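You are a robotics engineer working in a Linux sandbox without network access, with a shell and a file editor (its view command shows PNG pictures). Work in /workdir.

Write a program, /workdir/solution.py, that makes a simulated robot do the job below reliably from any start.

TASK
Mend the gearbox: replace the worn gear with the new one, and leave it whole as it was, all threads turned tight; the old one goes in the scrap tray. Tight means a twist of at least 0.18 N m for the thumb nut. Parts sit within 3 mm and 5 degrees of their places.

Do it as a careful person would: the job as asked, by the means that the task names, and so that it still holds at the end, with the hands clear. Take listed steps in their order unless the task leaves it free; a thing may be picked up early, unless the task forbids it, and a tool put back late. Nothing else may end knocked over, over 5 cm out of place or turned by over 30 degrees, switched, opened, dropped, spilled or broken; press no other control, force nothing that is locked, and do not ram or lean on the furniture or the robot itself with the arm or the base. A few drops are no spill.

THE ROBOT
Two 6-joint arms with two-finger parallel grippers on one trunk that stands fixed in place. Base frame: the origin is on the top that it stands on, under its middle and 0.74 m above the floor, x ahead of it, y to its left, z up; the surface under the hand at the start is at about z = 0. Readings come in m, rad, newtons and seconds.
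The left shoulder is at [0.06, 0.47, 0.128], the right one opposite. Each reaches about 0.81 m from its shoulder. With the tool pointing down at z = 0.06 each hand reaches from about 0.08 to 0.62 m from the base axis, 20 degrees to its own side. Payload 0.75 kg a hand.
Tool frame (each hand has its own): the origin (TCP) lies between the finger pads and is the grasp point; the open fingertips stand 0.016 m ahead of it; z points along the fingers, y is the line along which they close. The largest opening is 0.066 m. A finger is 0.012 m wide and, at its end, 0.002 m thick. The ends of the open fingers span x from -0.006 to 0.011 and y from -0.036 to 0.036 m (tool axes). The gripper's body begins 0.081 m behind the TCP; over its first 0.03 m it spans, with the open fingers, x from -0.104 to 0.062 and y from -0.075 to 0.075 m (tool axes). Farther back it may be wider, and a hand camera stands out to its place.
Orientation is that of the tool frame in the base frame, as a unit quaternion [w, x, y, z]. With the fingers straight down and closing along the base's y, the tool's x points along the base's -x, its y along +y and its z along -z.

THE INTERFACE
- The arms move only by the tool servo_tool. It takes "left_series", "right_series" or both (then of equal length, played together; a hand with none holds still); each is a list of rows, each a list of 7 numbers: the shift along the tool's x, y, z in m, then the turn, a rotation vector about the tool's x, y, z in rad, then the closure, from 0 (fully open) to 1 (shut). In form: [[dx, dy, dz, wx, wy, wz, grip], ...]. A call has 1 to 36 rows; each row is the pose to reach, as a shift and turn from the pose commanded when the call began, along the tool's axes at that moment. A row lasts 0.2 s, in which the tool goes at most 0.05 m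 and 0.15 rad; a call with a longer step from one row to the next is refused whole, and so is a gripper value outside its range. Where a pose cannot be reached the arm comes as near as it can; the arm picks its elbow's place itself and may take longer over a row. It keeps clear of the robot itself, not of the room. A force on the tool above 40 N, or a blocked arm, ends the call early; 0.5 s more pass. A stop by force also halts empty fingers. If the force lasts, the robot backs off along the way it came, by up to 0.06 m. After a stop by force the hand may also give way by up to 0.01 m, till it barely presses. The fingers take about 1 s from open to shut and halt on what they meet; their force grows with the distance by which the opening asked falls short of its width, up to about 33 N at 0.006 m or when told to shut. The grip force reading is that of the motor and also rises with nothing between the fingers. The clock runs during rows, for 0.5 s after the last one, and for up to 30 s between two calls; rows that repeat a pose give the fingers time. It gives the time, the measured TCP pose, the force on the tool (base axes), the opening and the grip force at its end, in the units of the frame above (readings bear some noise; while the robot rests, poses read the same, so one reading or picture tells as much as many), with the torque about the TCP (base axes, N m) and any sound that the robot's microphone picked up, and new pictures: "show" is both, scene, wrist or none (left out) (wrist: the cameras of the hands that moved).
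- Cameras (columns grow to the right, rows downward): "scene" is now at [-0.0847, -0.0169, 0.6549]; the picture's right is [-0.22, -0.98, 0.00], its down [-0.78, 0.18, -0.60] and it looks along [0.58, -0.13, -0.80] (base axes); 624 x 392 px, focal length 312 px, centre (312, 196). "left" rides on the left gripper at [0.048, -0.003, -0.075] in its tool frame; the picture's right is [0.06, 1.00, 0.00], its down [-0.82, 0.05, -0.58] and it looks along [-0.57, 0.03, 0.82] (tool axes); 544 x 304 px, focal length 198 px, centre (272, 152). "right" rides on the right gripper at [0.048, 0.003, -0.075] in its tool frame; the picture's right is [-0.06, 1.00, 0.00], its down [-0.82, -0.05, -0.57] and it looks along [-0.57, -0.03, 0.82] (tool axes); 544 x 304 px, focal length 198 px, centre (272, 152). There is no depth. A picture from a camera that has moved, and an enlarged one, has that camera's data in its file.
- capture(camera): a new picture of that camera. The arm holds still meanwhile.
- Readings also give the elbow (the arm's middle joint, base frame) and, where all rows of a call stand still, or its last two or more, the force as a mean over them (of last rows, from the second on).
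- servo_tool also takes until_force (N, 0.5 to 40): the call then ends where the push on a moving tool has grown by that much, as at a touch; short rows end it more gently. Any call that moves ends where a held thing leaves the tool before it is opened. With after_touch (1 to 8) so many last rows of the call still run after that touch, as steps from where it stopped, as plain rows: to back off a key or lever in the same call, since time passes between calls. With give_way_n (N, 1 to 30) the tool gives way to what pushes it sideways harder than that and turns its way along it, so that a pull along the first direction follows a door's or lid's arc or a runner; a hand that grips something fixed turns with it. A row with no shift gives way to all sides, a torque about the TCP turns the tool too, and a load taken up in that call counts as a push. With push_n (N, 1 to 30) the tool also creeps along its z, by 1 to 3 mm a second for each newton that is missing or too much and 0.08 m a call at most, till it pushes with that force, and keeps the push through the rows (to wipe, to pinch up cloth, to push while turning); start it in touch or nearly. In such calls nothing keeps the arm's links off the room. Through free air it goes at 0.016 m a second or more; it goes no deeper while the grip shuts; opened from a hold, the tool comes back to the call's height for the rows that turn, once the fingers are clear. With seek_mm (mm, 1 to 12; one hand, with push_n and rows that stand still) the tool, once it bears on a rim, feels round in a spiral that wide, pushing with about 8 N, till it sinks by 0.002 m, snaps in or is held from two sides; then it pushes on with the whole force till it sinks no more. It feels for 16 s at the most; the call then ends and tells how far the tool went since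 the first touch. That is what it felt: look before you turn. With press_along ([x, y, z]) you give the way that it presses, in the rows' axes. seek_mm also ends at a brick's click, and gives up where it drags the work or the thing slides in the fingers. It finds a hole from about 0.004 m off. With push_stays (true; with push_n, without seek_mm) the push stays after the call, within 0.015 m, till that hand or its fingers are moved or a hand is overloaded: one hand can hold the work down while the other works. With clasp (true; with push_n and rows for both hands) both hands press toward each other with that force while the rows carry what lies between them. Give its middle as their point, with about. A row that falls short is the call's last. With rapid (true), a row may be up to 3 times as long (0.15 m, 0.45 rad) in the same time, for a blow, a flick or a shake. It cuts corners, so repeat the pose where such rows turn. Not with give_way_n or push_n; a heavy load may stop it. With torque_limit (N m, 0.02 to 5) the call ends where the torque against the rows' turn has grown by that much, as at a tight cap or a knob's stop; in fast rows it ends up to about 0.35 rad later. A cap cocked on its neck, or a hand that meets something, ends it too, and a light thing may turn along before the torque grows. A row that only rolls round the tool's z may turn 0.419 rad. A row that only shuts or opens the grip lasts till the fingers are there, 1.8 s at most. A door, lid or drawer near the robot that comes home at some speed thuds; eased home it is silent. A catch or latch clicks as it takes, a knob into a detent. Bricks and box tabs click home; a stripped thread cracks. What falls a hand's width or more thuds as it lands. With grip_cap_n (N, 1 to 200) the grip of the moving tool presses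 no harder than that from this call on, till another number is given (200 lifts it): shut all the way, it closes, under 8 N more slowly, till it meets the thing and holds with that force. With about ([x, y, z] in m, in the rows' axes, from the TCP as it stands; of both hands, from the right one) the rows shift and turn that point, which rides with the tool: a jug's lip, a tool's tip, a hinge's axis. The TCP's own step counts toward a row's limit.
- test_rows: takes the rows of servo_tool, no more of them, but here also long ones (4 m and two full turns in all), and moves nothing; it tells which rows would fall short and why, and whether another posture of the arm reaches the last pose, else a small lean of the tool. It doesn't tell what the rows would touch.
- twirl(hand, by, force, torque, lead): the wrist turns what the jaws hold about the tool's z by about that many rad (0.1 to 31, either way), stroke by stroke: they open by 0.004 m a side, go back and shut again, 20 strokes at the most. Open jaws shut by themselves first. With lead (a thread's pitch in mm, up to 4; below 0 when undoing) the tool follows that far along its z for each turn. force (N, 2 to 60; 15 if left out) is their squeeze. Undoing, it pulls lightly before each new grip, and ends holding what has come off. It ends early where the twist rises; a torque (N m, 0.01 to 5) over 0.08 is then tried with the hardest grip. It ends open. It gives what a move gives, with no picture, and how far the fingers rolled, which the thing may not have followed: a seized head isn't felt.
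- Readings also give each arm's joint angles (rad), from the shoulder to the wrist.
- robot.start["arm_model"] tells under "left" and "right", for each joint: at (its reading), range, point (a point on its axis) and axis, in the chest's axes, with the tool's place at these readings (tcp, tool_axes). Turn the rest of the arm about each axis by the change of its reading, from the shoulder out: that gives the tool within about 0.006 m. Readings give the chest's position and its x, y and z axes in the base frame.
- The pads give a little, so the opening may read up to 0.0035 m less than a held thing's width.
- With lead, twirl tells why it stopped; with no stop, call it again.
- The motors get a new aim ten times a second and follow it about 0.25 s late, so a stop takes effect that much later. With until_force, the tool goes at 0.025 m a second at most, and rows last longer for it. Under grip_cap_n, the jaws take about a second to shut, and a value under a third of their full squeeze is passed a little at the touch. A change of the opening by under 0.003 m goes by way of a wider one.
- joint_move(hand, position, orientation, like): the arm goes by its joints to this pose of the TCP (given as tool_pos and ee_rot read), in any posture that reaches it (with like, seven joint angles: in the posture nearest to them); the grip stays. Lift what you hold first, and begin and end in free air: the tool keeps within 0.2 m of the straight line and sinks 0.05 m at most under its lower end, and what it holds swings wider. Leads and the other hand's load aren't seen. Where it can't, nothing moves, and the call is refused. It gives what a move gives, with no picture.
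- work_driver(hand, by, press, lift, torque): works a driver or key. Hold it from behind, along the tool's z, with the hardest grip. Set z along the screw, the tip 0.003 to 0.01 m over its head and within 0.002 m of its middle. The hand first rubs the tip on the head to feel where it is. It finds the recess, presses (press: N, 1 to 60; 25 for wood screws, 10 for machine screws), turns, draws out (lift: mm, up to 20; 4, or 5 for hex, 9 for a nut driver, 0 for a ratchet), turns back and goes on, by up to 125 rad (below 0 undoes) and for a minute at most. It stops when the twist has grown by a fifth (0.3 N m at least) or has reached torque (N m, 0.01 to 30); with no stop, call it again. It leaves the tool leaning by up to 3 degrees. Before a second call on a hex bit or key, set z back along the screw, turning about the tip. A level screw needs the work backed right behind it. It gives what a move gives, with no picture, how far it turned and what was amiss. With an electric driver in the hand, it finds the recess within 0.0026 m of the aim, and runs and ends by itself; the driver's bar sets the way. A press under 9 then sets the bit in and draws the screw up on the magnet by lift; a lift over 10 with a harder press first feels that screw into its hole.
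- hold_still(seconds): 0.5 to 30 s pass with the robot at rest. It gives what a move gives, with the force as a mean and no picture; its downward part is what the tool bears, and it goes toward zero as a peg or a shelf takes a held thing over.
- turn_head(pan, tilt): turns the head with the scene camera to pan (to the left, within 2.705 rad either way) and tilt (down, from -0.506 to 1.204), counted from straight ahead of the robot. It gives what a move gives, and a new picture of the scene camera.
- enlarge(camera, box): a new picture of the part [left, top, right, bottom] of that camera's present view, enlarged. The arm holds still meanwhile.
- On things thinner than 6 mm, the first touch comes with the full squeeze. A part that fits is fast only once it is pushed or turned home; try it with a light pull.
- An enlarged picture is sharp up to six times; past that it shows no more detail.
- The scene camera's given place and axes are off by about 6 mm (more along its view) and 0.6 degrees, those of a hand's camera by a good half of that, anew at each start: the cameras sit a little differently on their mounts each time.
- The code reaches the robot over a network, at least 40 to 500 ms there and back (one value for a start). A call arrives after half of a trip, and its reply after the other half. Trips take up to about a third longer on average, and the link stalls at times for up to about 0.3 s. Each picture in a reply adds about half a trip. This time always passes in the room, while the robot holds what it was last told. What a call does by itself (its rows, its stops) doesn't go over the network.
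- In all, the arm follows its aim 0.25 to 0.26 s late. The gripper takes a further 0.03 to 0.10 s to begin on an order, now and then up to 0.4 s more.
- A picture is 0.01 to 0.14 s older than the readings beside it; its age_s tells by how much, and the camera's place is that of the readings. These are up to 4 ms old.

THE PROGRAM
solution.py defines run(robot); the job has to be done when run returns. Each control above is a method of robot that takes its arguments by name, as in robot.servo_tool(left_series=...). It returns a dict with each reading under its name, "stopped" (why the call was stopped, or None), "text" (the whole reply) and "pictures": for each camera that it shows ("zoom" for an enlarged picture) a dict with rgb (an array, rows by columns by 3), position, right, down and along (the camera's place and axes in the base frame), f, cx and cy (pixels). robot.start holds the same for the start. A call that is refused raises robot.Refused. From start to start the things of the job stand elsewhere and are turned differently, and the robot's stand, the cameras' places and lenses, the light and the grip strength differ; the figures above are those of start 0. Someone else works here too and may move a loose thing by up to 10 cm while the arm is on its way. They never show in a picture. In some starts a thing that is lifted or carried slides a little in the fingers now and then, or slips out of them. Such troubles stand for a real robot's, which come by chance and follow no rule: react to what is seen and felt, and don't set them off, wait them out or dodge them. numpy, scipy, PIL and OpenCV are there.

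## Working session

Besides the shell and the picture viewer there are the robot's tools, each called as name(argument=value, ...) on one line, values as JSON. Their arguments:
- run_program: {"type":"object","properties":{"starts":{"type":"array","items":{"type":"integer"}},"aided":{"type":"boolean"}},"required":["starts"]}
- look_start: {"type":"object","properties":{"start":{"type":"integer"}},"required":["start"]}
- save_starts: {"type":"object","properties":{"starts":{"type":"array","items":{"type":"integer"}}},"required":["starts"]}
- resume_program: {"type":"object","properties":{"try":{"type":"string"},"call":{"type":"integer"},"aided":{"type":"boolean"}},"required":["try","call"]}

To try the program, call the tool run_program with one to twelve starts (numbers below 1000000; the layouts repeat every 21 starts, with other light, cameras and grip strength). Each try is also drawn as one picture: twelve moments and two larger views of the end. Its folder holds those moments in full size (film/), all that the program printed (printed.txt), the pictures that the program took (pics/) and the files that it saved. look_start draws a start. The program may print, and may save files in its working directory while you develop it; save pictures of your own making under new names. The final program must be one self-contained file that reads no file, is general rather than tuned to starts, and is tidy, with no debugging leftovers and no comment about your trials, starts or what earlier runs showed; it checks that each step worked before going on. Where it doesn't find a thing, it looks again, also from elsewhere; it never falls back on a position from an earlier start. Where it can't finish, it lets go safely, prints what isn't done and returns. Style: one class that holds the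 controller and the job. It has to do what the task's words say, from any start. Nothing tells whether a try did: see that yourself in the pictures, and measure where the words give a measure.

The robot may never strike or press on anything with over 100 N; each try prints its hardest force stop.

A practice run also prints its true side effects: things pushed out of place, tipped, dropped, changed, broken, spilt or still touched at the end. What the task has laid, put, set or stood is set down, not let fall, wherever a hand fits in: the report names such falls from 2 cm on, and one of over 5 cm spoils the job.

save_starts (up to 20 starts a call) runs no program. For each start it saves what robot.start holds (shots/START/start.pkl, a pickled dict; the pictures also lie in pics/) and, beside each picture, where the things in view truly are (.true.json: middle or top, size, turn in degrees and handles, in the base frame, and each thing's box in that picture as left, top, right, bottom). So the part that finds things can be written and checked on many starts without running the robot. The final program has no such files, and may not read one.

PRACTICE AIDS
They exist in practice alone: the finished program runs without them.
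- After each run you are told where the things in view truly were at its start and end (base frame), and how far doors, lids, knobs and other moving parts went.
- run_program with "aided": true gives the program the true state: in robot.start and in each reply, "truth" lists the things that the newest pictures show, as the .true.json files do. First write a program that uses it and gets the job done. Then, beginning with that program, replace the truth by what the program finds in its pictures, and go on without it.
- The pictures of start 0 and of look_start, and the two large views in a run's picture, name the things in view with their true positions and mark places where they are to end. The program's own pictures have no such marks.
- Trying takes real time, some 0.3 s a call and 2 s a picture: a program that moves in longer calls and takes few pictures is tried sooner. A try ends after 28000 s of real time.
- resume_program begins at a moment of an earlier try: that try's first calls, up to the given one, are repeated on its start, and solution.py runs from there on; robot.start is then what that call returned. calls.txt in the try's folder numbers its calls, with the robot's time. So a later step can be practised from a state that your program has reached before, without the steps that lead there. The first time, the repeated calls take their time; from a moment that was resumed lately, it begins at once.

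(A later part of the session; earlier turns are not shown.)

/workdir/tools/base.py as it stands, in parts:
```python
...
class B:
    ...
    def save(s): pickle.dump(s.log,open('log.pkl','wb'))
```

run_program(starts=[2016,2017,2018,2000,2001,2004])

```text
start 2016: the program ran to its end; ended at 670 s after 391 calls; force stops 0; side effects: none; picture: runs/045_start2016/film.png
truly, at the start (base frame, m): gear middle [0.204, 0.034, 0.013], turned -172.0 degrees; gear cover middle [0.389, 0.049, 0.035], turned 135.0 degrees; thumb nut middle [0.389, 0.049, 0.066], turned 135.0 degrees; scrap tray top [0.541, -0.136, 0.004], turned 118.0 degrees; paper cup middle [0.279, -0.039, 0.056], turned 120.0 degrees; leaflet middle [0.202, -0.226, 0.133], turned 136.0 degrees; drive housing middle [0.418, 0.02, 0.036], turned 135.0 degrees; scrap tray middle [0.541, -0.136, 0.014], turned 118.0 degrees
truly, at the end (base frame, m): gear cover middle [0.389, 0.051, 0.035], turned 135.0 degrees; thumb nut middle [0.389, 0.05, 0.066], turned 65.0 degrees; worn gear middle [0.54, -0.13, 0.017], turned 50.0 degrees; scrap tray top [0.542, -0.136, 0.004], turned 118.0 degrees; leaflet middle [0.202, -0.226, 0.133], turned 136.0 degrees
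The gearbox is mended and tight, and the worn gear lies in the scrap tray.

start 2017: the program ran to its end; ended at 880 s after 523 calls; force stops 0; side effects: none; picture: runs/045_start2017/film.png
truly, at the start (base frame, m): gear middle [0.449, 0.08, 0.013], turned -31.0 degrees; gear cover middle [0.389, -0.021, 0.035], turned 135.0 degrees; thumb nut middle [0.389, -0.021, 0.066], turned 135.0 degrees; scrap tray top [0.545, -0.232, 0.004], turned 124.0 degrees; paper cup middle [0.279, -0.11, 0.056], turned 120.0 degrees; leaflet middle [0.23, -0.354, 0.133], turned 136.0 degrees; drive housing middle [0.418, -0.051, 0.036], turned 135.0 degrees; scrap tray middle [0.545, -0.232, 0.014], turned 124.0 degrees
truly, at the end (base frame, m): brass pinion middle [0.41, -0.041, 0.039], turned 136.0 degrees; gear middle [0.363, 0.008, 0.031], turned -28.0 degrees; blue double gear middle [0.386, -0.017, 0.036], turned 134.0 degrees; gear cover middle [0.387, -0.017, 0.035], turned 134.0 degrees; thumb nut middle [0.386, -0.017, 0.066], turned 72.0 degrees; worn gear middle [0.549, -0.231, 0.017], turned 46.0 degrees; scrap tray top [0.545, -0.232, 0.004], turned 124.0 degrees; leaflet middle [0.23, -0.354, 0.133], turned 136.0 degrees; scrap tray middle [0.545, -0.232, 0.014], turned 124.0 degrees; paper cup middle [0.279, -0.11, 0.056], turned 120.0 degrees
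Trying again, as the thumb nut has left the fingers.
Trying again, as the thumb nut has left the fingers.
Trying again, as the cover has left the fingers.
The gearbox is mended and tight, and the worn gear lies in the scrap tray.

start 2018: the program ran to its end; ended at 924 s after 591 calls; force stops 0; side effects: none; picture: runs/045_start2018/film.png
truly, at the start (base frame, m): gear middle [0.242, 0.105, 0.021], turned -134.0 degrees; gear cover middle [0.389, -0.021, 0.035], turned 135.0 degrees; thumb nut middle [0.389, -0.021, 0.066], turned 135.0 degrees; scrap tray top [0.507, -0.256, 0.004], turned 106.0 degrees; leaflet middle [0.261, -0.163, 0.166], turned 88.0 degrees; paper cup middle [0.408, -0.193, 0.037], turned -176.0 degrees; drive housing middle [0.419, -0.05, 0.036], turned 135.0 degrees; scrap tray middle [0.507, -0.256, 0.014], turned 106.0 degrees
truly, at the end (base frame, m): brass pinion middle [0.411, -0.044, 0.039], turned 133.0 degrees; gear cover middle [0.389, -0.019, 0.035], turned 133.0 degrees; thumb nut middle [0.388, -0.019, 0.066], turned 64.0 degrees; worn gear middle [0.513, -0.254, 0.017], turned 17.0 degrees; scrap tray top [0.507, -0.256, 0.004], turned 106.0 degrees; paper cup middle [0.408, -0.193, 0.037], turned -176.0 degrees; scrap tray middle [0.507, -0.256, 0.014], turned 106.0 degrees; leaflet middle [0.234, -0.15, 0.138], turned 95.0 degrees
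Trying again, as the leaflet's stand was propped up.
Trying again, as the new gear has to be gripped anew.
The gearbox is mended and tight, and the worn gear lies in the scrap tray.

start 2000: the program ran to its end; ended at 587 s after 428 calls; force stops 0; side effects: none; picture: runs/045_start2000/film.png
truly, at the start (base frame, m): gear middle [0.26, 0.136, 0.018], turned -54.0 degrees; gear cover middle [0.389, 0.049, 0.035], turned 135.0 degrees; thumb nut middle [0.389, 0.049, 0.066], turned 135.0 degrees; scrap tray top [0.634, -0.072, 0.004], turned 152.0 degrees; paper cup middle [0.279, -0.039, 0.056], turned 120.0 degrees; leaflet middle [0.171, -0.228, 0.133], turned 133.0 degrees; drive housing middle [0.418, 0.02, 0.036], turned 135.0 degrees; scrap tray middle [0.634, -0.072, 0.014], turned 152.0 degrees
truly, at the end (base frame, m): brass pinion middle [0.413, 0.025, 0.039], turned 135.0 degrees; gear middle [0.365, 0.074, 0.031], turned -45.0 degrees; blue double gear middle [0.389, 0.049, 0.036], turned 135.0 degrees; gear cover middle [0.389, 0.05, 0.035], turned 135.0 degrees; thumb nut middle [0.389, 0.05, 0.066], turned 59.0 degrees; worn gear middle [0.63, -0.068, 0.017], turned 84.0 degrees; scrap tray top [0.635, -0.072, 0.004], turned 151.0 degrees; leaflet middle [0.171, -0.228, 0.133], turned 133.0 degrees
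Trying again, as the cover has left the fingers.
The gearbox is mended and tight, and the worn gear lies in the scrap tray.

start 2001: the program ran to its end; ended at 824 s after 594 calls; force stops 0; side effects: none; picture: runs/045_start2001/film.png
truly, at the start (base frame, m): gear middle [0.338, 0.106, 0.021], turned -65.0 degrees; gear cover middle [0.389, -0.021, 0.035], turned 135.0 degrees; thumb nut middle [0.389, -0.021, 0.066], turned 135.0 degrees; scrap tray top [0.522, -0.251, 0.004], turned 173.0 degrees; paper cup middle [0.279, -0.11, 0.056], turned 120.0 degrees; leaflet middle [0.227, -0.3, 0.133], turned 141.0 degrees; drive housing middle [0.418, -0.051, 0.036], turned 135.0 degrees; scrap tray middle [0.522, -0.251, 0.014], turned 173.0 degrees
truly, at the end (base frame, m): gear middle [0.362, 0.007, 0.031], turned -46.0 degrees; gear cover middle [0.387, -0.017, 0.035], turned 135.0 degrees; thumb nut middle [0.387, -0.017, 0.066], turned 43.0 degrees; worn gear middle [0.523, -0.247, 0.017], turned 49.0 degrees; scrap tray top [0.522, -0.251, 0.004], turned 173.0 degrees; leaflet middle [0.227, -0.3, 0.133], turned 141.0 degrees; scrap tray middle [0.522, -0.251, 0.014], turned 173.0 degrees; paper cup middle [0.279, -0.11, 0.056], turned 120.0 degrees
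Trying again, as the double gear does not go onto its shaft.
The gearbox is mended and tight, and the worn gear lies in the scrap tray.

start 2004: the program ran to its end; ended at 686 s after 491 calls; force stops 0; side effects: none; picture: runs/045_start2004/film.png
truly, at the start (base frame, m): gear middle [0.455, 0.046, 0.013], turned -18.0 degrees; gear cover middle [0.389, -0.021, 0.035], turned 135.0 degrees; thumb nut middle [0.389, -0.021, 0.066], turned 135.0 degrees; scrap tray top [0.529, -0.252, 0.004], turned 161.0 degrees; paper cup middle [0.279, -0.11, 0.056], turned 120.0 degrees; leaflet middle [0.147, -0.242, 0.133], turned 135.0 degrees; drive housing middle [0.418, -0.051, 0.036], turned 135.0 degrees; scrap tray middle [0.529, -0.252, 0.014], turned 161.0 degrees
truly, at the end (base frame, m): brass pinion middle [0.41, -0.044, 0.039], turned 135.0 degrees; gear cover middle [0.386, -0.02, 0.035], turned 135.0 degrees; thumb nut middle [0.386, -0.02, 0.066], turned 70.0 degrees; worn gear middle [0.531, -0.25, 0.017], turned 47.0 degrees; scrap tray top [0.529, -0.252, 0.004], turned 161.0 degrees; leaflet middle [0.147, -0.242, 0.133], turned 135.0 degrees; scrap tray middle [0.529, -0.252, 0.014], turned 161.0 degrees; paper cup middle [0.279, -0.11, 0.056], turned 120.0 degrees
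Trying again, as the cover has left the fingers.
The gearbox is mended and tight, and the worn gear lies in the scrap tray.
```

```bash
cd /workdir && cmp solution.py /tmp/final_v2.py && echo same && ls runs | tail -8 && python3 - <<'EOF'
from PIL import Image
ims=[Image.open(f'/workdir/runs/045_start{n}/film.png').convert('RGB') for n in (2016,2017,2018,2000,2001,2004)]
print(ims[0].size)
M=Image.new('RGB',(1280,1200))
for k,im in enumerate(ims): M.paste(im.crop((0,600,640,1000)),(k%2*640,k//2*400))
M.save('/tmp/ends_045.png')
EOF
```

```text
same
043_start44
044_start44
045_start2000
045_start2001
045_start2004
045_start2016
045_start2017
045_start2018
(1280, 1000)
```

View /tmp/ends_045.png

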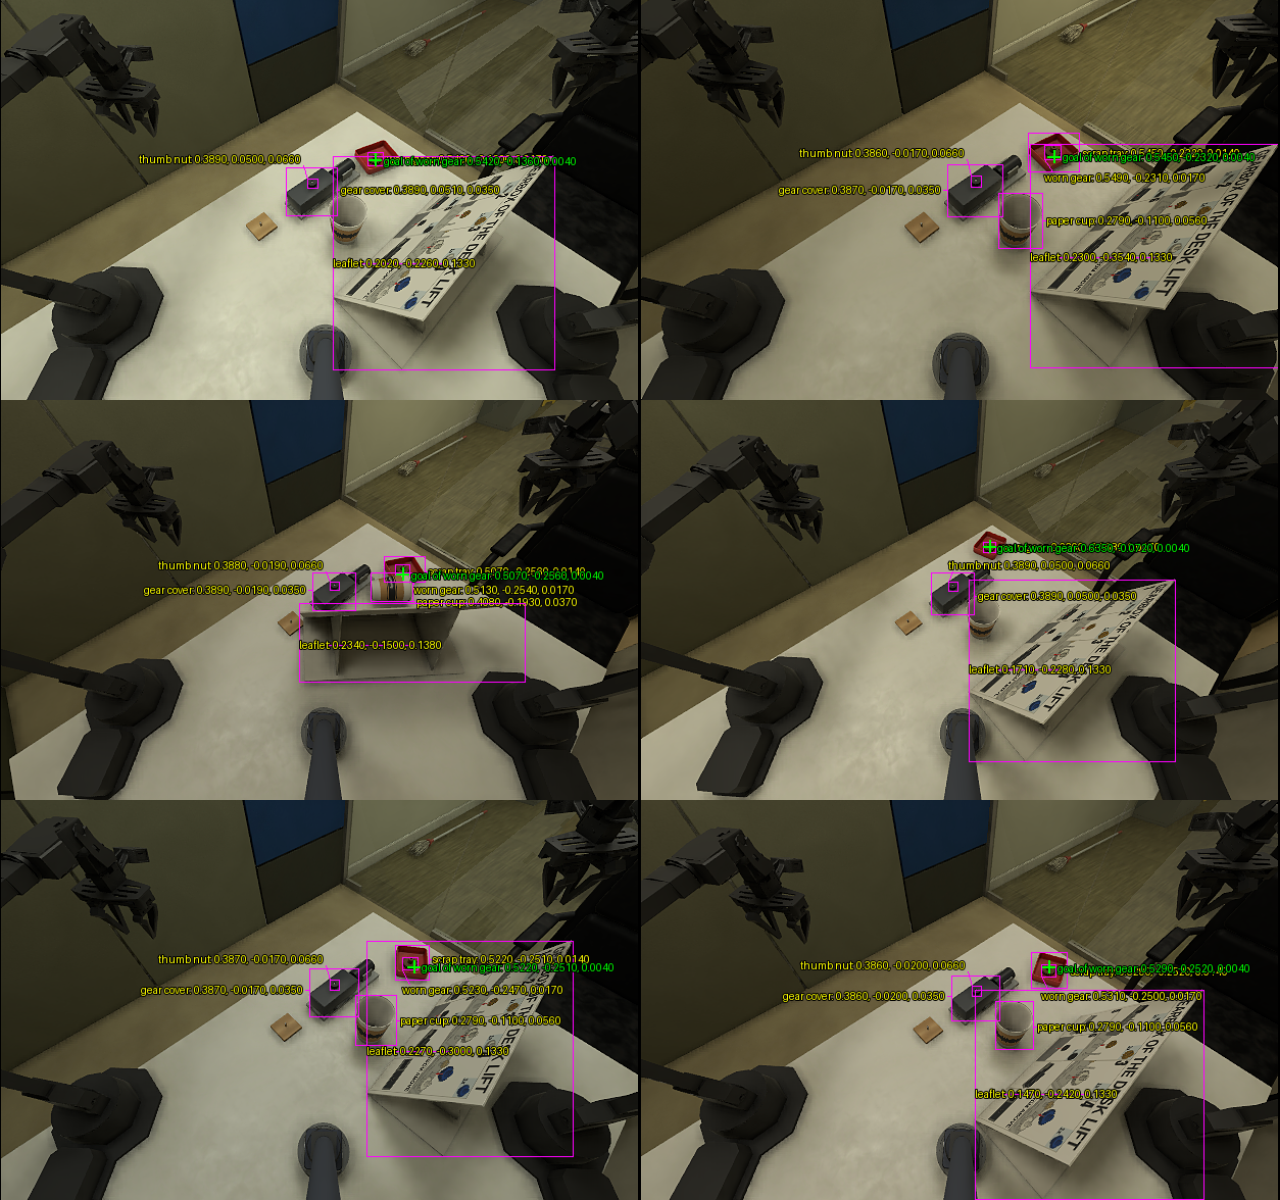

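run_program(starts=[2019,2003,2005,2006,2007,2008])

```text
start 2019: the program ran to its end; ended at 568 s after 397 calls; force stops 0; side effects: none; picture: runs/046_start2019/film.png
truly, at the start (base frame, m): gear middle [0.406, 0.164, 0.013], turned 61.0 degrees; gear cover middle [0.389, 0.049, 0.035], turned 135.0 degrees; thumb nut middle [0.389, 0.049, 0.066], turned 135.0 degrees; scrap tray top [0.592, -0.139, 0.004], turned 99.0 degrees; paper cup middle [0.279, -0.039, 0.056], turned 120.0 degrees; leaflet middle [0.243, -0.265, 0.133], turned 132.0 degrees; drive housing middle [0.418, 0.02, 0.036], turned 135.0 degrees; scrap tray middle [0.592, -0.139, 0.014], turned 99.0 degrees
truly, at the end (base frame, m): gear cover middle [0.389, 0.05, 0.035], turned 135.0 degrees; thumb nut middle [0.389, 0.05, 0.066], turned 77.0 degrees; worn gear middle [0.593, -0.134, 0.017], turned 57.0 degrees; scrap tray top [0.593, -0.139, 0.004], turned 99.0 degrees; leaflet middle [0.243, -0.265, 0.133], turned 132.0 degrees
Trying again, as the thumb nut is not where it was.
The gearbox is mended and tight, and the worn gear lies in the scrap tray.

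start 2003: the simulator could not run this start; take another

start 2005: the program ran to its end; ended at 594 s after 427 calls; force stops 0; side effects: none; picture: runs/046_start2005/film.png
truly, at the start (base frame, m): gear middle [0.147, 0.124, 0.013], turned -99.0 degrees; gear cover middle [0.389, 0.049, 0.035], turned 135.0 degrees; thumb nut middle [0.389, 0.049, 0.066], turned 135.0 degrees; scrap tray top [0.518, -0.162, 0.004], turned 166.0 degrees; paper cup middle [0.279, -0.039, 0.056], turned 120.0 degrees; leaflet middle [0.18, -0.236, 0.133], turned 139.0 degrees; drive housing middle [0.418, 0.02, 0.036], turned 135.0 degrees; scrap tray middle [0.518, -0.162, 0.014], turned 166.0 degrees
truly, at the end (base frame, m): brass pinion middle [0.412, 0.027, 0.039], turned 135.0 degrees; gear cover middle [0.388, 0.051, 0.035], turned 135.0 degrees; thumb nut middle [0.388, 0.051, 0.066], turned 71.0 degrees; worn gear middle [0.514, -0.157, 0.017], turned 55.0 degrees; scrap tray top [0.518, -0.163, 0.004], turned 166.0 degrees; leaflet middle [0.18, -0.236, 0.133], turned 139.0 degrees; scrap tray middle [0.518, -0.163, 0.014], turned 166.0 degrees
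Trying again, as the housing is not where it was.
The gearbox is mended and tight, and the worn gear lies in the scrap tray.

start 2006: the program ran to its end; ended at 602 s after 413 calls; force stops 0; side effects: none; picture: runs/046_start2006/film.png
truly, at the start (base frame, m): gear middle [0.215, 0.233, 0.013], turned 131.0 degrees; gear cover middle [0.354, 0.014, 0.035], turned 135.0 degrees; thumb nut middle [0.354, 0.014, 0.066], turned 135.0 degrees; scrap tray top [0.494, -0.195, 0.004], turned 139.0 degrees; paper cup middle [0.244, -0.074, 0.056], turned 120.0 degrees; drive housing middle [0.383, -0.015, 0.036], turned 135.0 degrees; leaflet middle [0.142, -0.259, 0.133], turned 145.0 degrees; scrap tray middle [0.494, -0.195, 0.014], turned 139.0 degrees
truly, at the end (base frame, m): gear cover middle [0.354, 0.013, 0.035], turned 135.0 degrees; thumb nut middle [0.354, 0.014, 0.066], turned 51.0 degrees; worn gear middle [0.5, -0.19, 0.017], turned 98.0 degrees; scrap tray top [0.494, -0.195, 0.004], turned 139.0 degrees; leaflet middle [0.142, -0.259, 0.133], turned 145.0 degrees; scrap tray middle [0.494, -0.195, 0.014], turned 139.0 degrees
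Trying again, as the worn gear is not where it was.
The gearbox is mended and tight, and the worn gear lies in the scrap tray.

start 2007: the program ran to its end; ended at 788 s after 463 calls; force stops 0; side effects: none; picture: runs/046_start2007/film.png
truly, at the start (base frame, m): gear middle [0.25, 0.139, 0.013], turned -128.0 degrees; gear cover middle [0.389, 0.049, 0.035], turned 135.0 degrees; thumb nut middle [0.389, 0.049, 0.066], turned 135.0 degrees; scrap tray top [0.583, -0.138, 0.004], turned 121.0 degrees; paper cup middle [0.279, -0.039, 0.056], turned 120.0 degrees; leaflet middle [0.243, -0.26, 0.133], turned 137.0 degrees; drive housing middle [0.418, 0.02, 0.036], turned 135.0 degrees; scrap tray middle [0.583, -0.138, 0.014], turned 121.0 degrees
truly, at the end (base frame, m): gear cover middle [0.39, 0.048, 0.035], turned 135.0 degrees; thumb nut middle [0.39, 0.048, 0.066], turned 70.0 degrees; worn gear middle [0.571, -0.151, 0.017], turned 12.0 degrees; scrap tray top [0.583, -0.138, 0.004], turned 121.0 degrees; leaflet middle [0.242, -0.261, 0.133], turned 137.0 degrees
Trying again, as the worn gear is not where it was.
Trying again, as the worn gear is not where it was.
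The gearbox is mended and tight, and the worn gear lies in the scrap tray.

start 2008: the program ran to its end; ended at 689 s after 402 calls; force stops 0; side effects: none; picture: runs/046_start2008/film.png
truly, at the start (base frame, m): gear middle [0.488, 0.042, 0.013], turned -129.0 degrees; gear cover middle [0.354, 0.014, 0.035], turned 135.0 degrees; thumb nut middle [0.354, 0.014, 0.066], turned 135.0 degrees; scrap tray top [0.54, -0.19, 0.004], turned 168.0 degrees; paper cup middle [0.244, -0.074, 0.056], turned 120.0 degrees; drive housing middle [0.383, -0.015, 0.036], turned 135.0 degrees; leaflet middle [0.132, -0.245, 0.133], turned 148.0 degrees; scrap tray middle [0.54, -0.19, 0.014], turned 168.0 degrees
truly, at the end (base frame, m): gear middle [0.327, 0.041, 0.031], turned -119.0 degrees; blue double gear middle [0.352, 0.017, 0.036], turned 154.0 degrees; gear cover middle [0.351, 0.017, 0.035], turned 135.0 degrees; thumb nut middle [0.352, 0.017, 0.066], turned 66.0 degrees; worn gear middle [0.539, -0.188, 0.017], turned 51.0 degrees; scrap tray top [0.542, -0.19, 0.004], turned 168.0 degrees; leaflet middle [0.132, -0.245, 0.133], turned 148.0 degrees; scrap tray middle [0.542, -0.19, 0.014], turned 168.0 degrees
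Trying again, as the double gear is not where it was.
The gearbox is mended and tight, and the worn gear lies in the scrap tray.
```

```bash
cd /workdir && cmp solution.py /tmp/final_v2.py && echo same && python3 - <<'EOF'
from PIL import Image
ims=[Image.open(f'/workdir/runs/046_start{n}/film.png').convert('RGB') for n in (2019,2005,2006,2007,2008)]
M=Image.new('RGB',(1280,1200))
for k,im in enumerate(ims): M.paste(im.crop((0,600,640,1000)),(k%2*640,k//2*400))
M.save('/tmp/ends_046.png')
EOF
for n in 2019 2005 2006 2007 2008; do echo "== $n: $(ls runs/046_start$n | tr '\n' ' ') pics $(ls runs/046_start$n/pics 2>/dev/null | wc -l)"; grep -n turn_head runs/046_start$n/calls.txt | cut -d: -f2 | tr '\n' ';'; echo; done; ls runs/046_start2007/pics | head -8; du -sh runs; df -h /workdir | tail -1
```

```text
same
== 2019: calls.txt film film.png pics printed.txt solution.py  pics 214
7 12.7 s turn_head;
== 2005: calls.txt film film.png pics printed.txt solution.py  pics 224
7 12.3 s turn_head;
== 2006: calls.txt film film.png pics printed.txt solution.py  pics 222
7 12.7 s turn_head;
== 2007: calls.txt film film.png pics printed.txt solution.py  pics 272
7 12.5 s turn_head;
== 2008: calls.txt film film.png pics printed.txt solution.py  pics 210
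7 14.7 s turn_head;
000_left.json
000_left.png
000_right.json
000_right.png
000_scene.json
000_scene.png
007_zoom.json
007_zoom.png
5.3G	runs
/dev/vda        252G  6.8G   75G   9% /
```

View /tmp/ends_046.png

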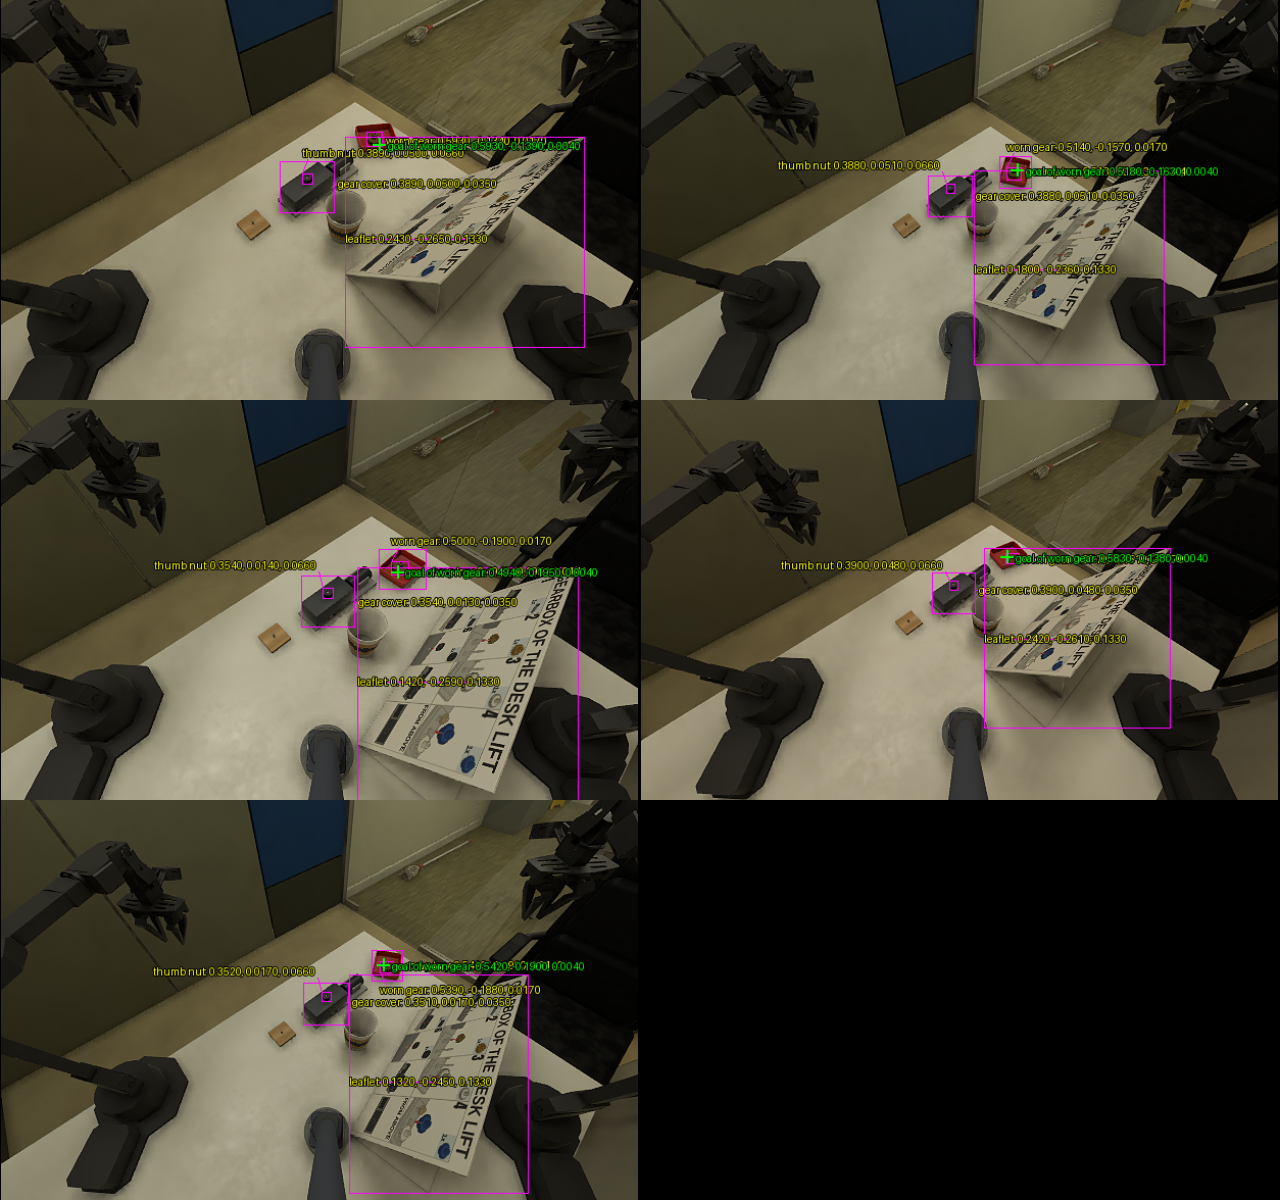

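```bash
cd /workdir && for n in 2019 2005 2006 2007 2008; do echo "== $n: $(ls runs/046_start$n/pics | grep 'png' | grep -v zoom | tr '\n' ' ' | sed 's/.png//g')"; grep -n "capture" runs/046_start$n/calls.txt | cut -d: -f2 | cut -d' ' -f1,2 | tr '\n' ';'; echo; done; ls runs/046_start2007/pics | grep png | tr '\n' ' ' | sed 's/.png//g' | cut -c1-1800
```

```text
== 2019: 000_left 000_right 000_scene 008_scene 106_scene 137_scene 158_scene 172_left 175_scene 304_scene 307_left 407_scene 429_right 
87 143.7;115 176.8;134 203.2;147 220.3;150 225.2;271 363.9;274 369.8;368 521.1;389 554.1;
== 2005: 000_left 000_right 000_scene 008_scene 118_scene 141_scene 159_scene 174_left 178_scene 202_scene 212_scene 441_scene 463_right 
97 153.5;118 178.6;134 201.6;148 219.2;151 224.0;173 252.2;182 268.3;398 549.1;419 580.2;
== 2006: 000_left 000_right 000_scene 009_scene 105_scene 131_left 134_scene 150_left 154_scene 168_left 172_scene 406_scene 419_scene 422_left 425_scene 449_right 
84 142.2;107 168.3;110 173.5;125 192.5;128 197.5;141 215.4;144 220.1;363 515.4;376 540.8;379 547.4;382 553.6;405 588.9;
== 2007: 000_left 000_right 000_scene 008_scene 107_scene 132_scene 152_scene 167_left 171_scene 397_scene 410_scene 413_left 416_scene 437_scene 467_right 479_scene 482_right 487_right 495_right 503_right 
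87 149.5;109 177.3;127 202.9;141 222.5;144 228.2;355 524.6;368 549.7;371 556.0;374 561.9;395 588.2;424 641.8;435 659.6;438 665.3;443 682.6;450 717.9;457 753.0;
== 2008: 000_left 000_right 000_scene 009_scene 111_scene 136_scene 159_scene 176_scene 228_scene 231_left 415_scene 438_right 
89 173.0;111 205.6;132 238.7;148 264.8;196 339.0;199 346.2;372 634.4;394 673.4;
000_left 000_right 000_scene 007_zoom 008_scene 009_zoom 010_zoom 011_zoom 013_zoom 014_zoom 015_zoom 018_zoom 021_zoom 024_zoom 028_zoom 039_zoom 060_zoom 089_zoom 094_zoom 096_zoom 104_zoom 107_scene 109_zoom 117_zoom 119_zoom 124_zoom 125_zoom 128_zoom 132_scene 134_zoom 142_zoom 144_zoom 146_zoom 152_scene 154_zoom 162_zoom 164_zoom 167_left 171_scene 173_zoom 181_zoom 184_zoom 187_zoom 191_zoom 193_zoom 194_zoom 197_zoom 198_zoom 200_zoom 201_zoom 209_zoom 212_zoom 216_zoom 219_zoom 222_zoom 224_zoom 225_zoom 228_zoom 229_zoom 237_zoom 239_zoom 246_zoom 249_zoom 252_zoom 256_zoom 257_zoom 260_zoom 264_zoom 266_zoom 268_zoom 272_zoom 275_zoom 283_zoom 286_zoom 289_zoom 291_zoom 296_zoom 298_zoom 299_zoom 301_zoom 302_zoom 309_zoom 312_zoom 314_zoom 320_zoom 345_zoom 368_zoom 379_zoom 394_zoom 397_scene 398_zoom 399_zoom 400_zoom 405_zoom 406_zoom 410_scene 413_left 414_zoom 416_scene 417_zoom 418_zoom 419_zoom 422_zoom 425_zoom 434_zoom 437_scene 439_zoom 448_zoom 451_zoom 461_zoom 466_zoom 467_right 469_zoom 475_zoom 479_scene 482_right 483_zoom 484_zoom 487_right 488_zoom 489_zoom 490_zoom 491_zoom 492_zoom 495_right 496_zoom 497_zoom 498_zoom 499_zoom 500_zoom 503_right 504_zoom 505_zoom 506_zoom 507_zoom 508_zoom 
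```

View /workdir/runs/046_start2007/film.png

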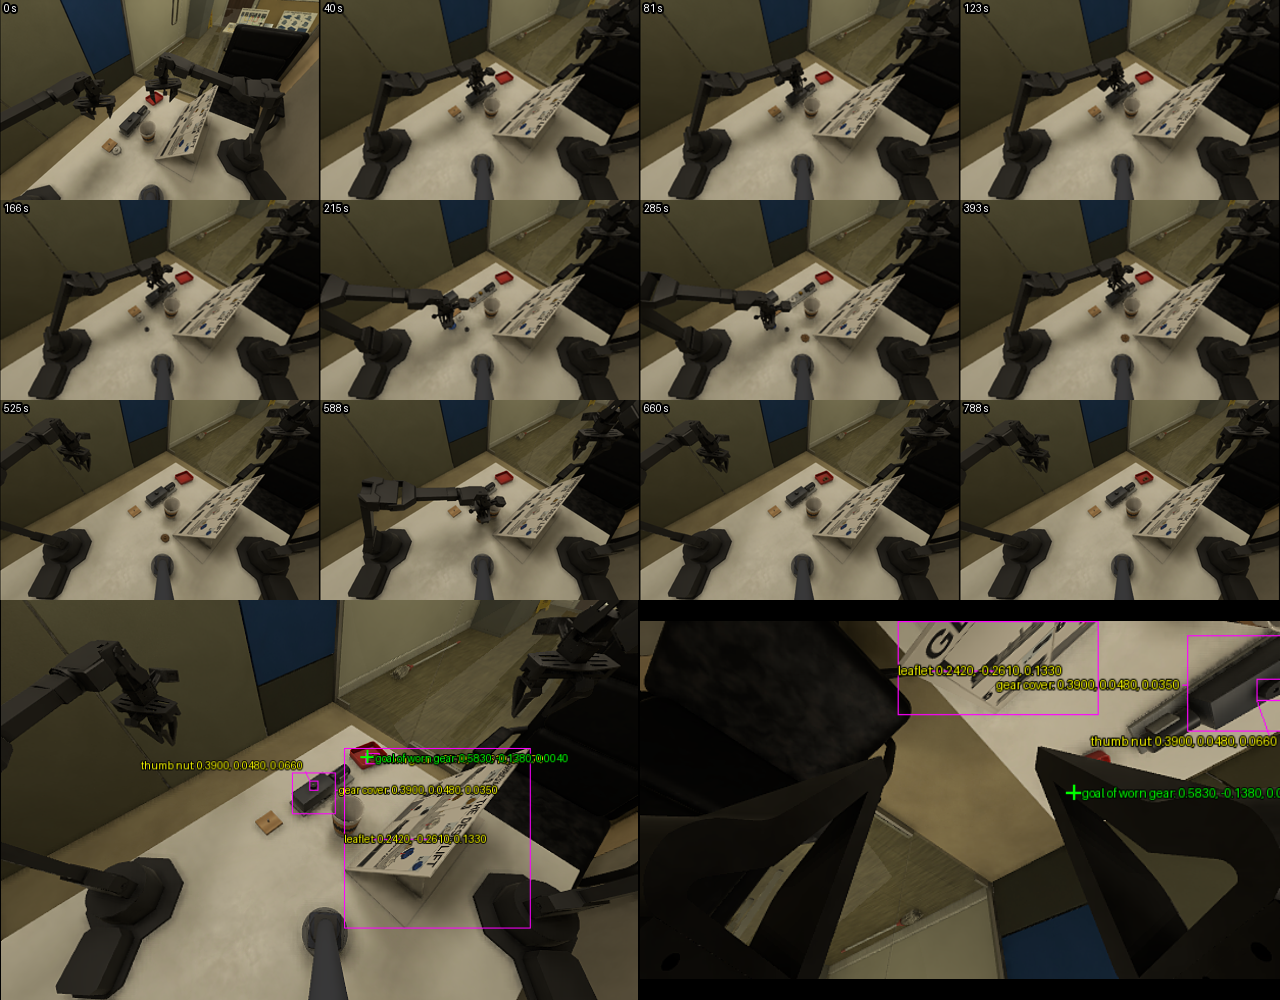

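```bash
cd /workdir && python3 - <<'EOF'
from PIL import Image, ImageDraw
import glob,os,numpy as np
cases=[(2019,304),(2005,202),(2006,419),(2007,410),(2007,479),(2008,228)]
M=Image.new('RGB',(4*400,len(cases)*230))
for r,(n,k) in enumerate(cases):
    fs=sorted(glob.glob(f'runs/046_start{n}/pics/*.png')); idx=[int(os.path.basename(f)[:3]) for f in fs]
    i=idx.index(k); sel=fs[i-2:i]+[fs[i+1],fs[i+2]]
    for c,f in enumerate(sel):
        im=Image.open(f).convert('RGB').resize((400,228)); a=np.array(im)/255.; im=Image.fromarray((255*np.clip(a*1.25,0,1)**.75).astype('uint8'))
        ImageDraw.Draw(im).text((4,4),f'{n} {os.path.basename(f)}',fill=(0,255,0)); M.paste(im,(c*400,r*230))
M.save('/tmp/retries_046.png')
EOF
```

```text
(no output)
```

View /tmp/retries_046.png

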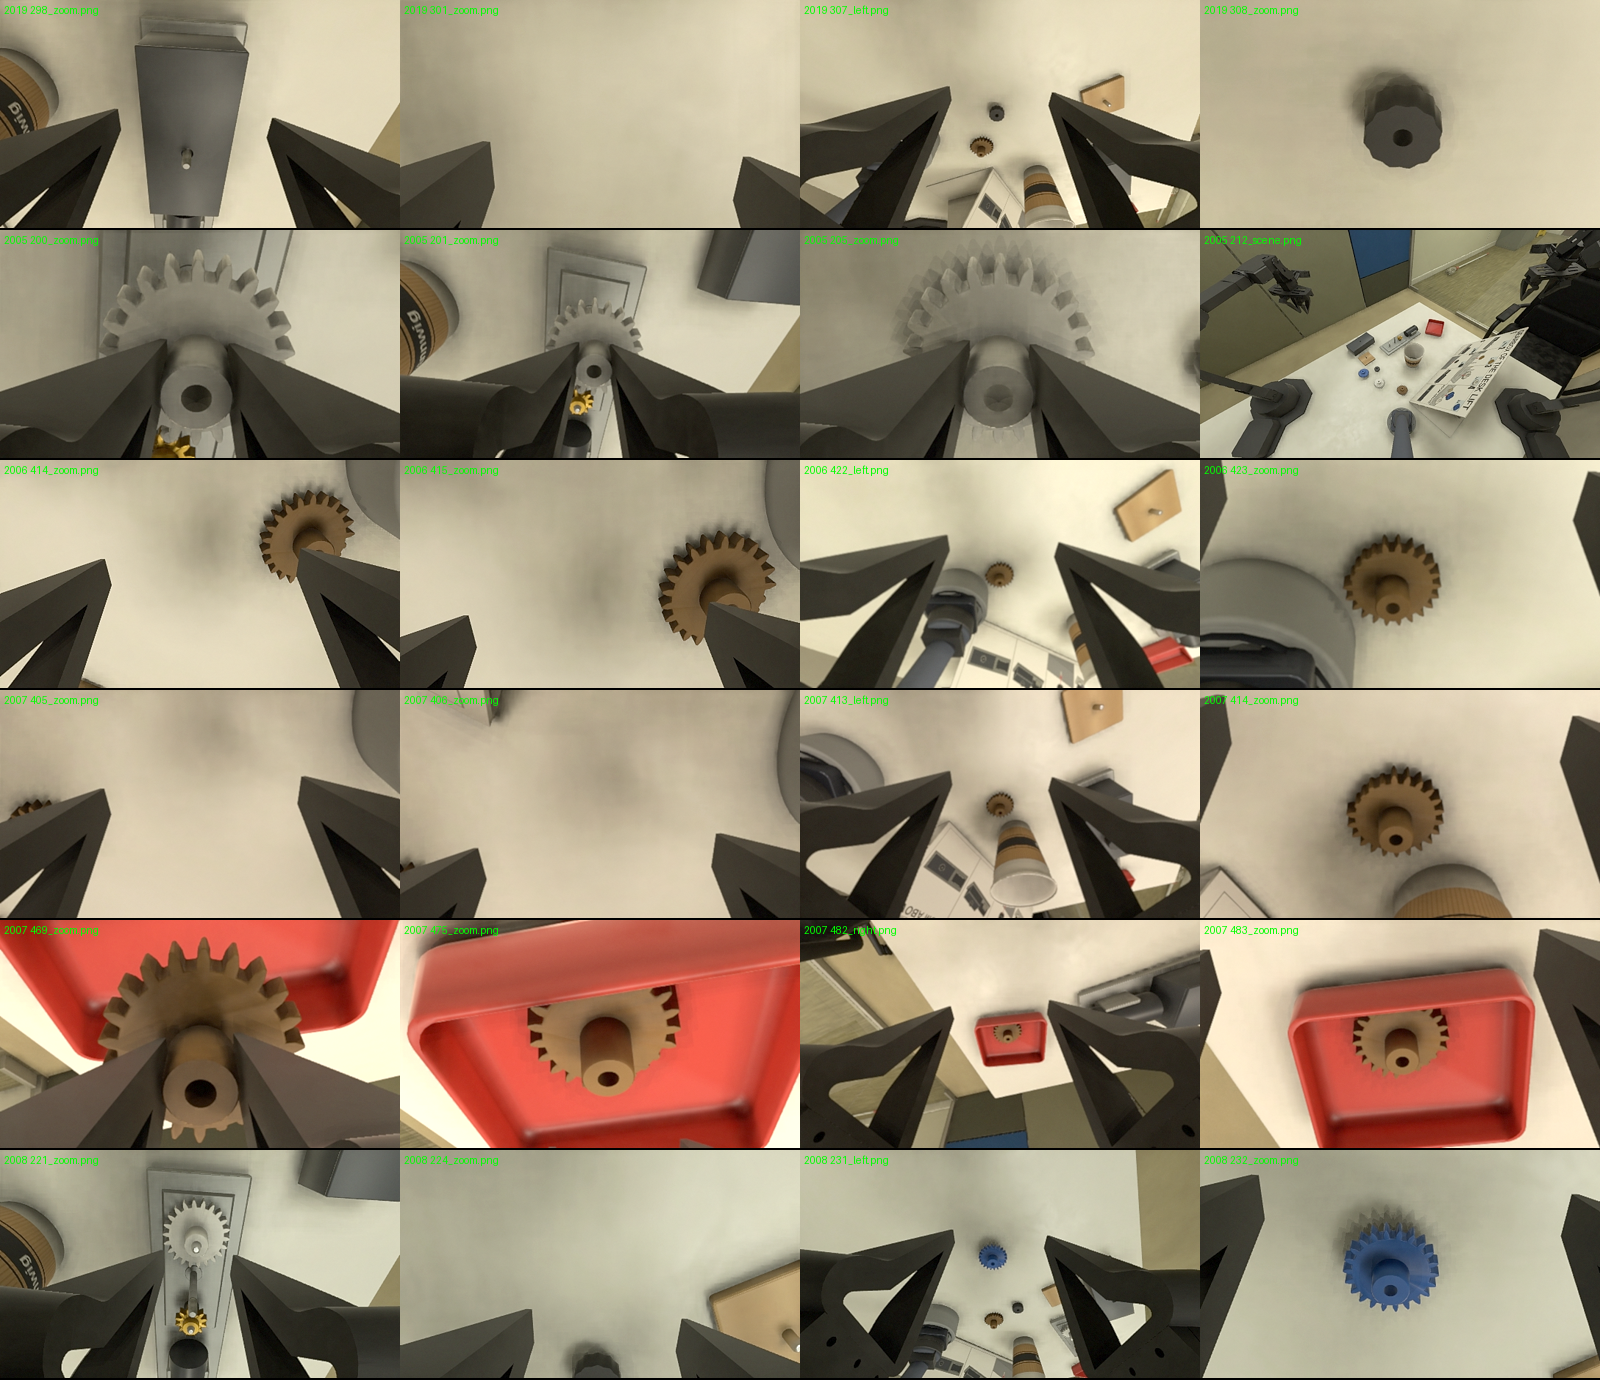

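```bash
cd /workdir && for r in 043_start44 043_start151; do echo == $r; awk '/STEP screw_on/{f=1} /STEP put_back/{f=0} f' runs/$r/log.txt | grep " roll " | sed 's/F \[[^]]*\]//; s/ at .*//' | awk 'NR<=3{print} {a[NR]=$0} END{print "..."; for(i=NR-3;i<=NR;i++)print a[i]}' | cut -c1-110; done; for n in 2024 2009 2010 2012 2013 2014 2020 2023 2011 2015; do echo -n "$n:$((n%21)) "; done
```

```text
== 043_start44
#398 t696    roll -2.9 -2.903 gap 0.0248  T [0.07, -0.06, 0.03]
#405 t712    roll -2.9 -2.894 gap 0.0248  T [0.0, -0.13, 0.09]
#411 t727    roll -2.9 -2.879 gap 0.0246  T [-0.12, 0.05, 0.05]
...
#458 t812    roll 1.09 1.091 gap 0.0244  T [-0.01, -0.03, 0.16]
#459 t813    roll 1.04 1.041 gap 0.0242  T [-0.04, -0.05, 0.2]
#460 t814    roll 0.99 0.996 gap 0.0241  T [0.05, 0.0, 0.32]
#461 t815    roll 0.95 0.945 gap 0.0241  T [-0.01, 0.0, 0.36]
== 043_start151
#356 t506    roll -2.9 -2.9 gap 0.0248  T [-0.01, -0.06, 0.05]
#364 t521    roll -2.9 -2.895 gap 0.0249  T [-0.01, 0.03, 0.02]
#370 t535    roll -2.9 -2.893 gap 0.0247  T [0.12, 0.02, 0.06]
...
#414 t607    roll 1.31 1.309 gap 0.0241  T [0.01, 0.0, 0.31]
#415 t608    roll 1.26 1.259 gap 0.0241  T [0.01, -0.02, 0.33]
#416 t609    roll 1.21 1.214 gap 0.0241  T [0.08, 0.01, 0.33]
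#417 t609    roll 1.16 1.163 gap 0.0241  T [0.08, 0.0, 0.39]
2024:8 2009:14 2010:15 2012:17 2013:18 2014:19 2020:4 2023:7 2011:16 2015:20 
```

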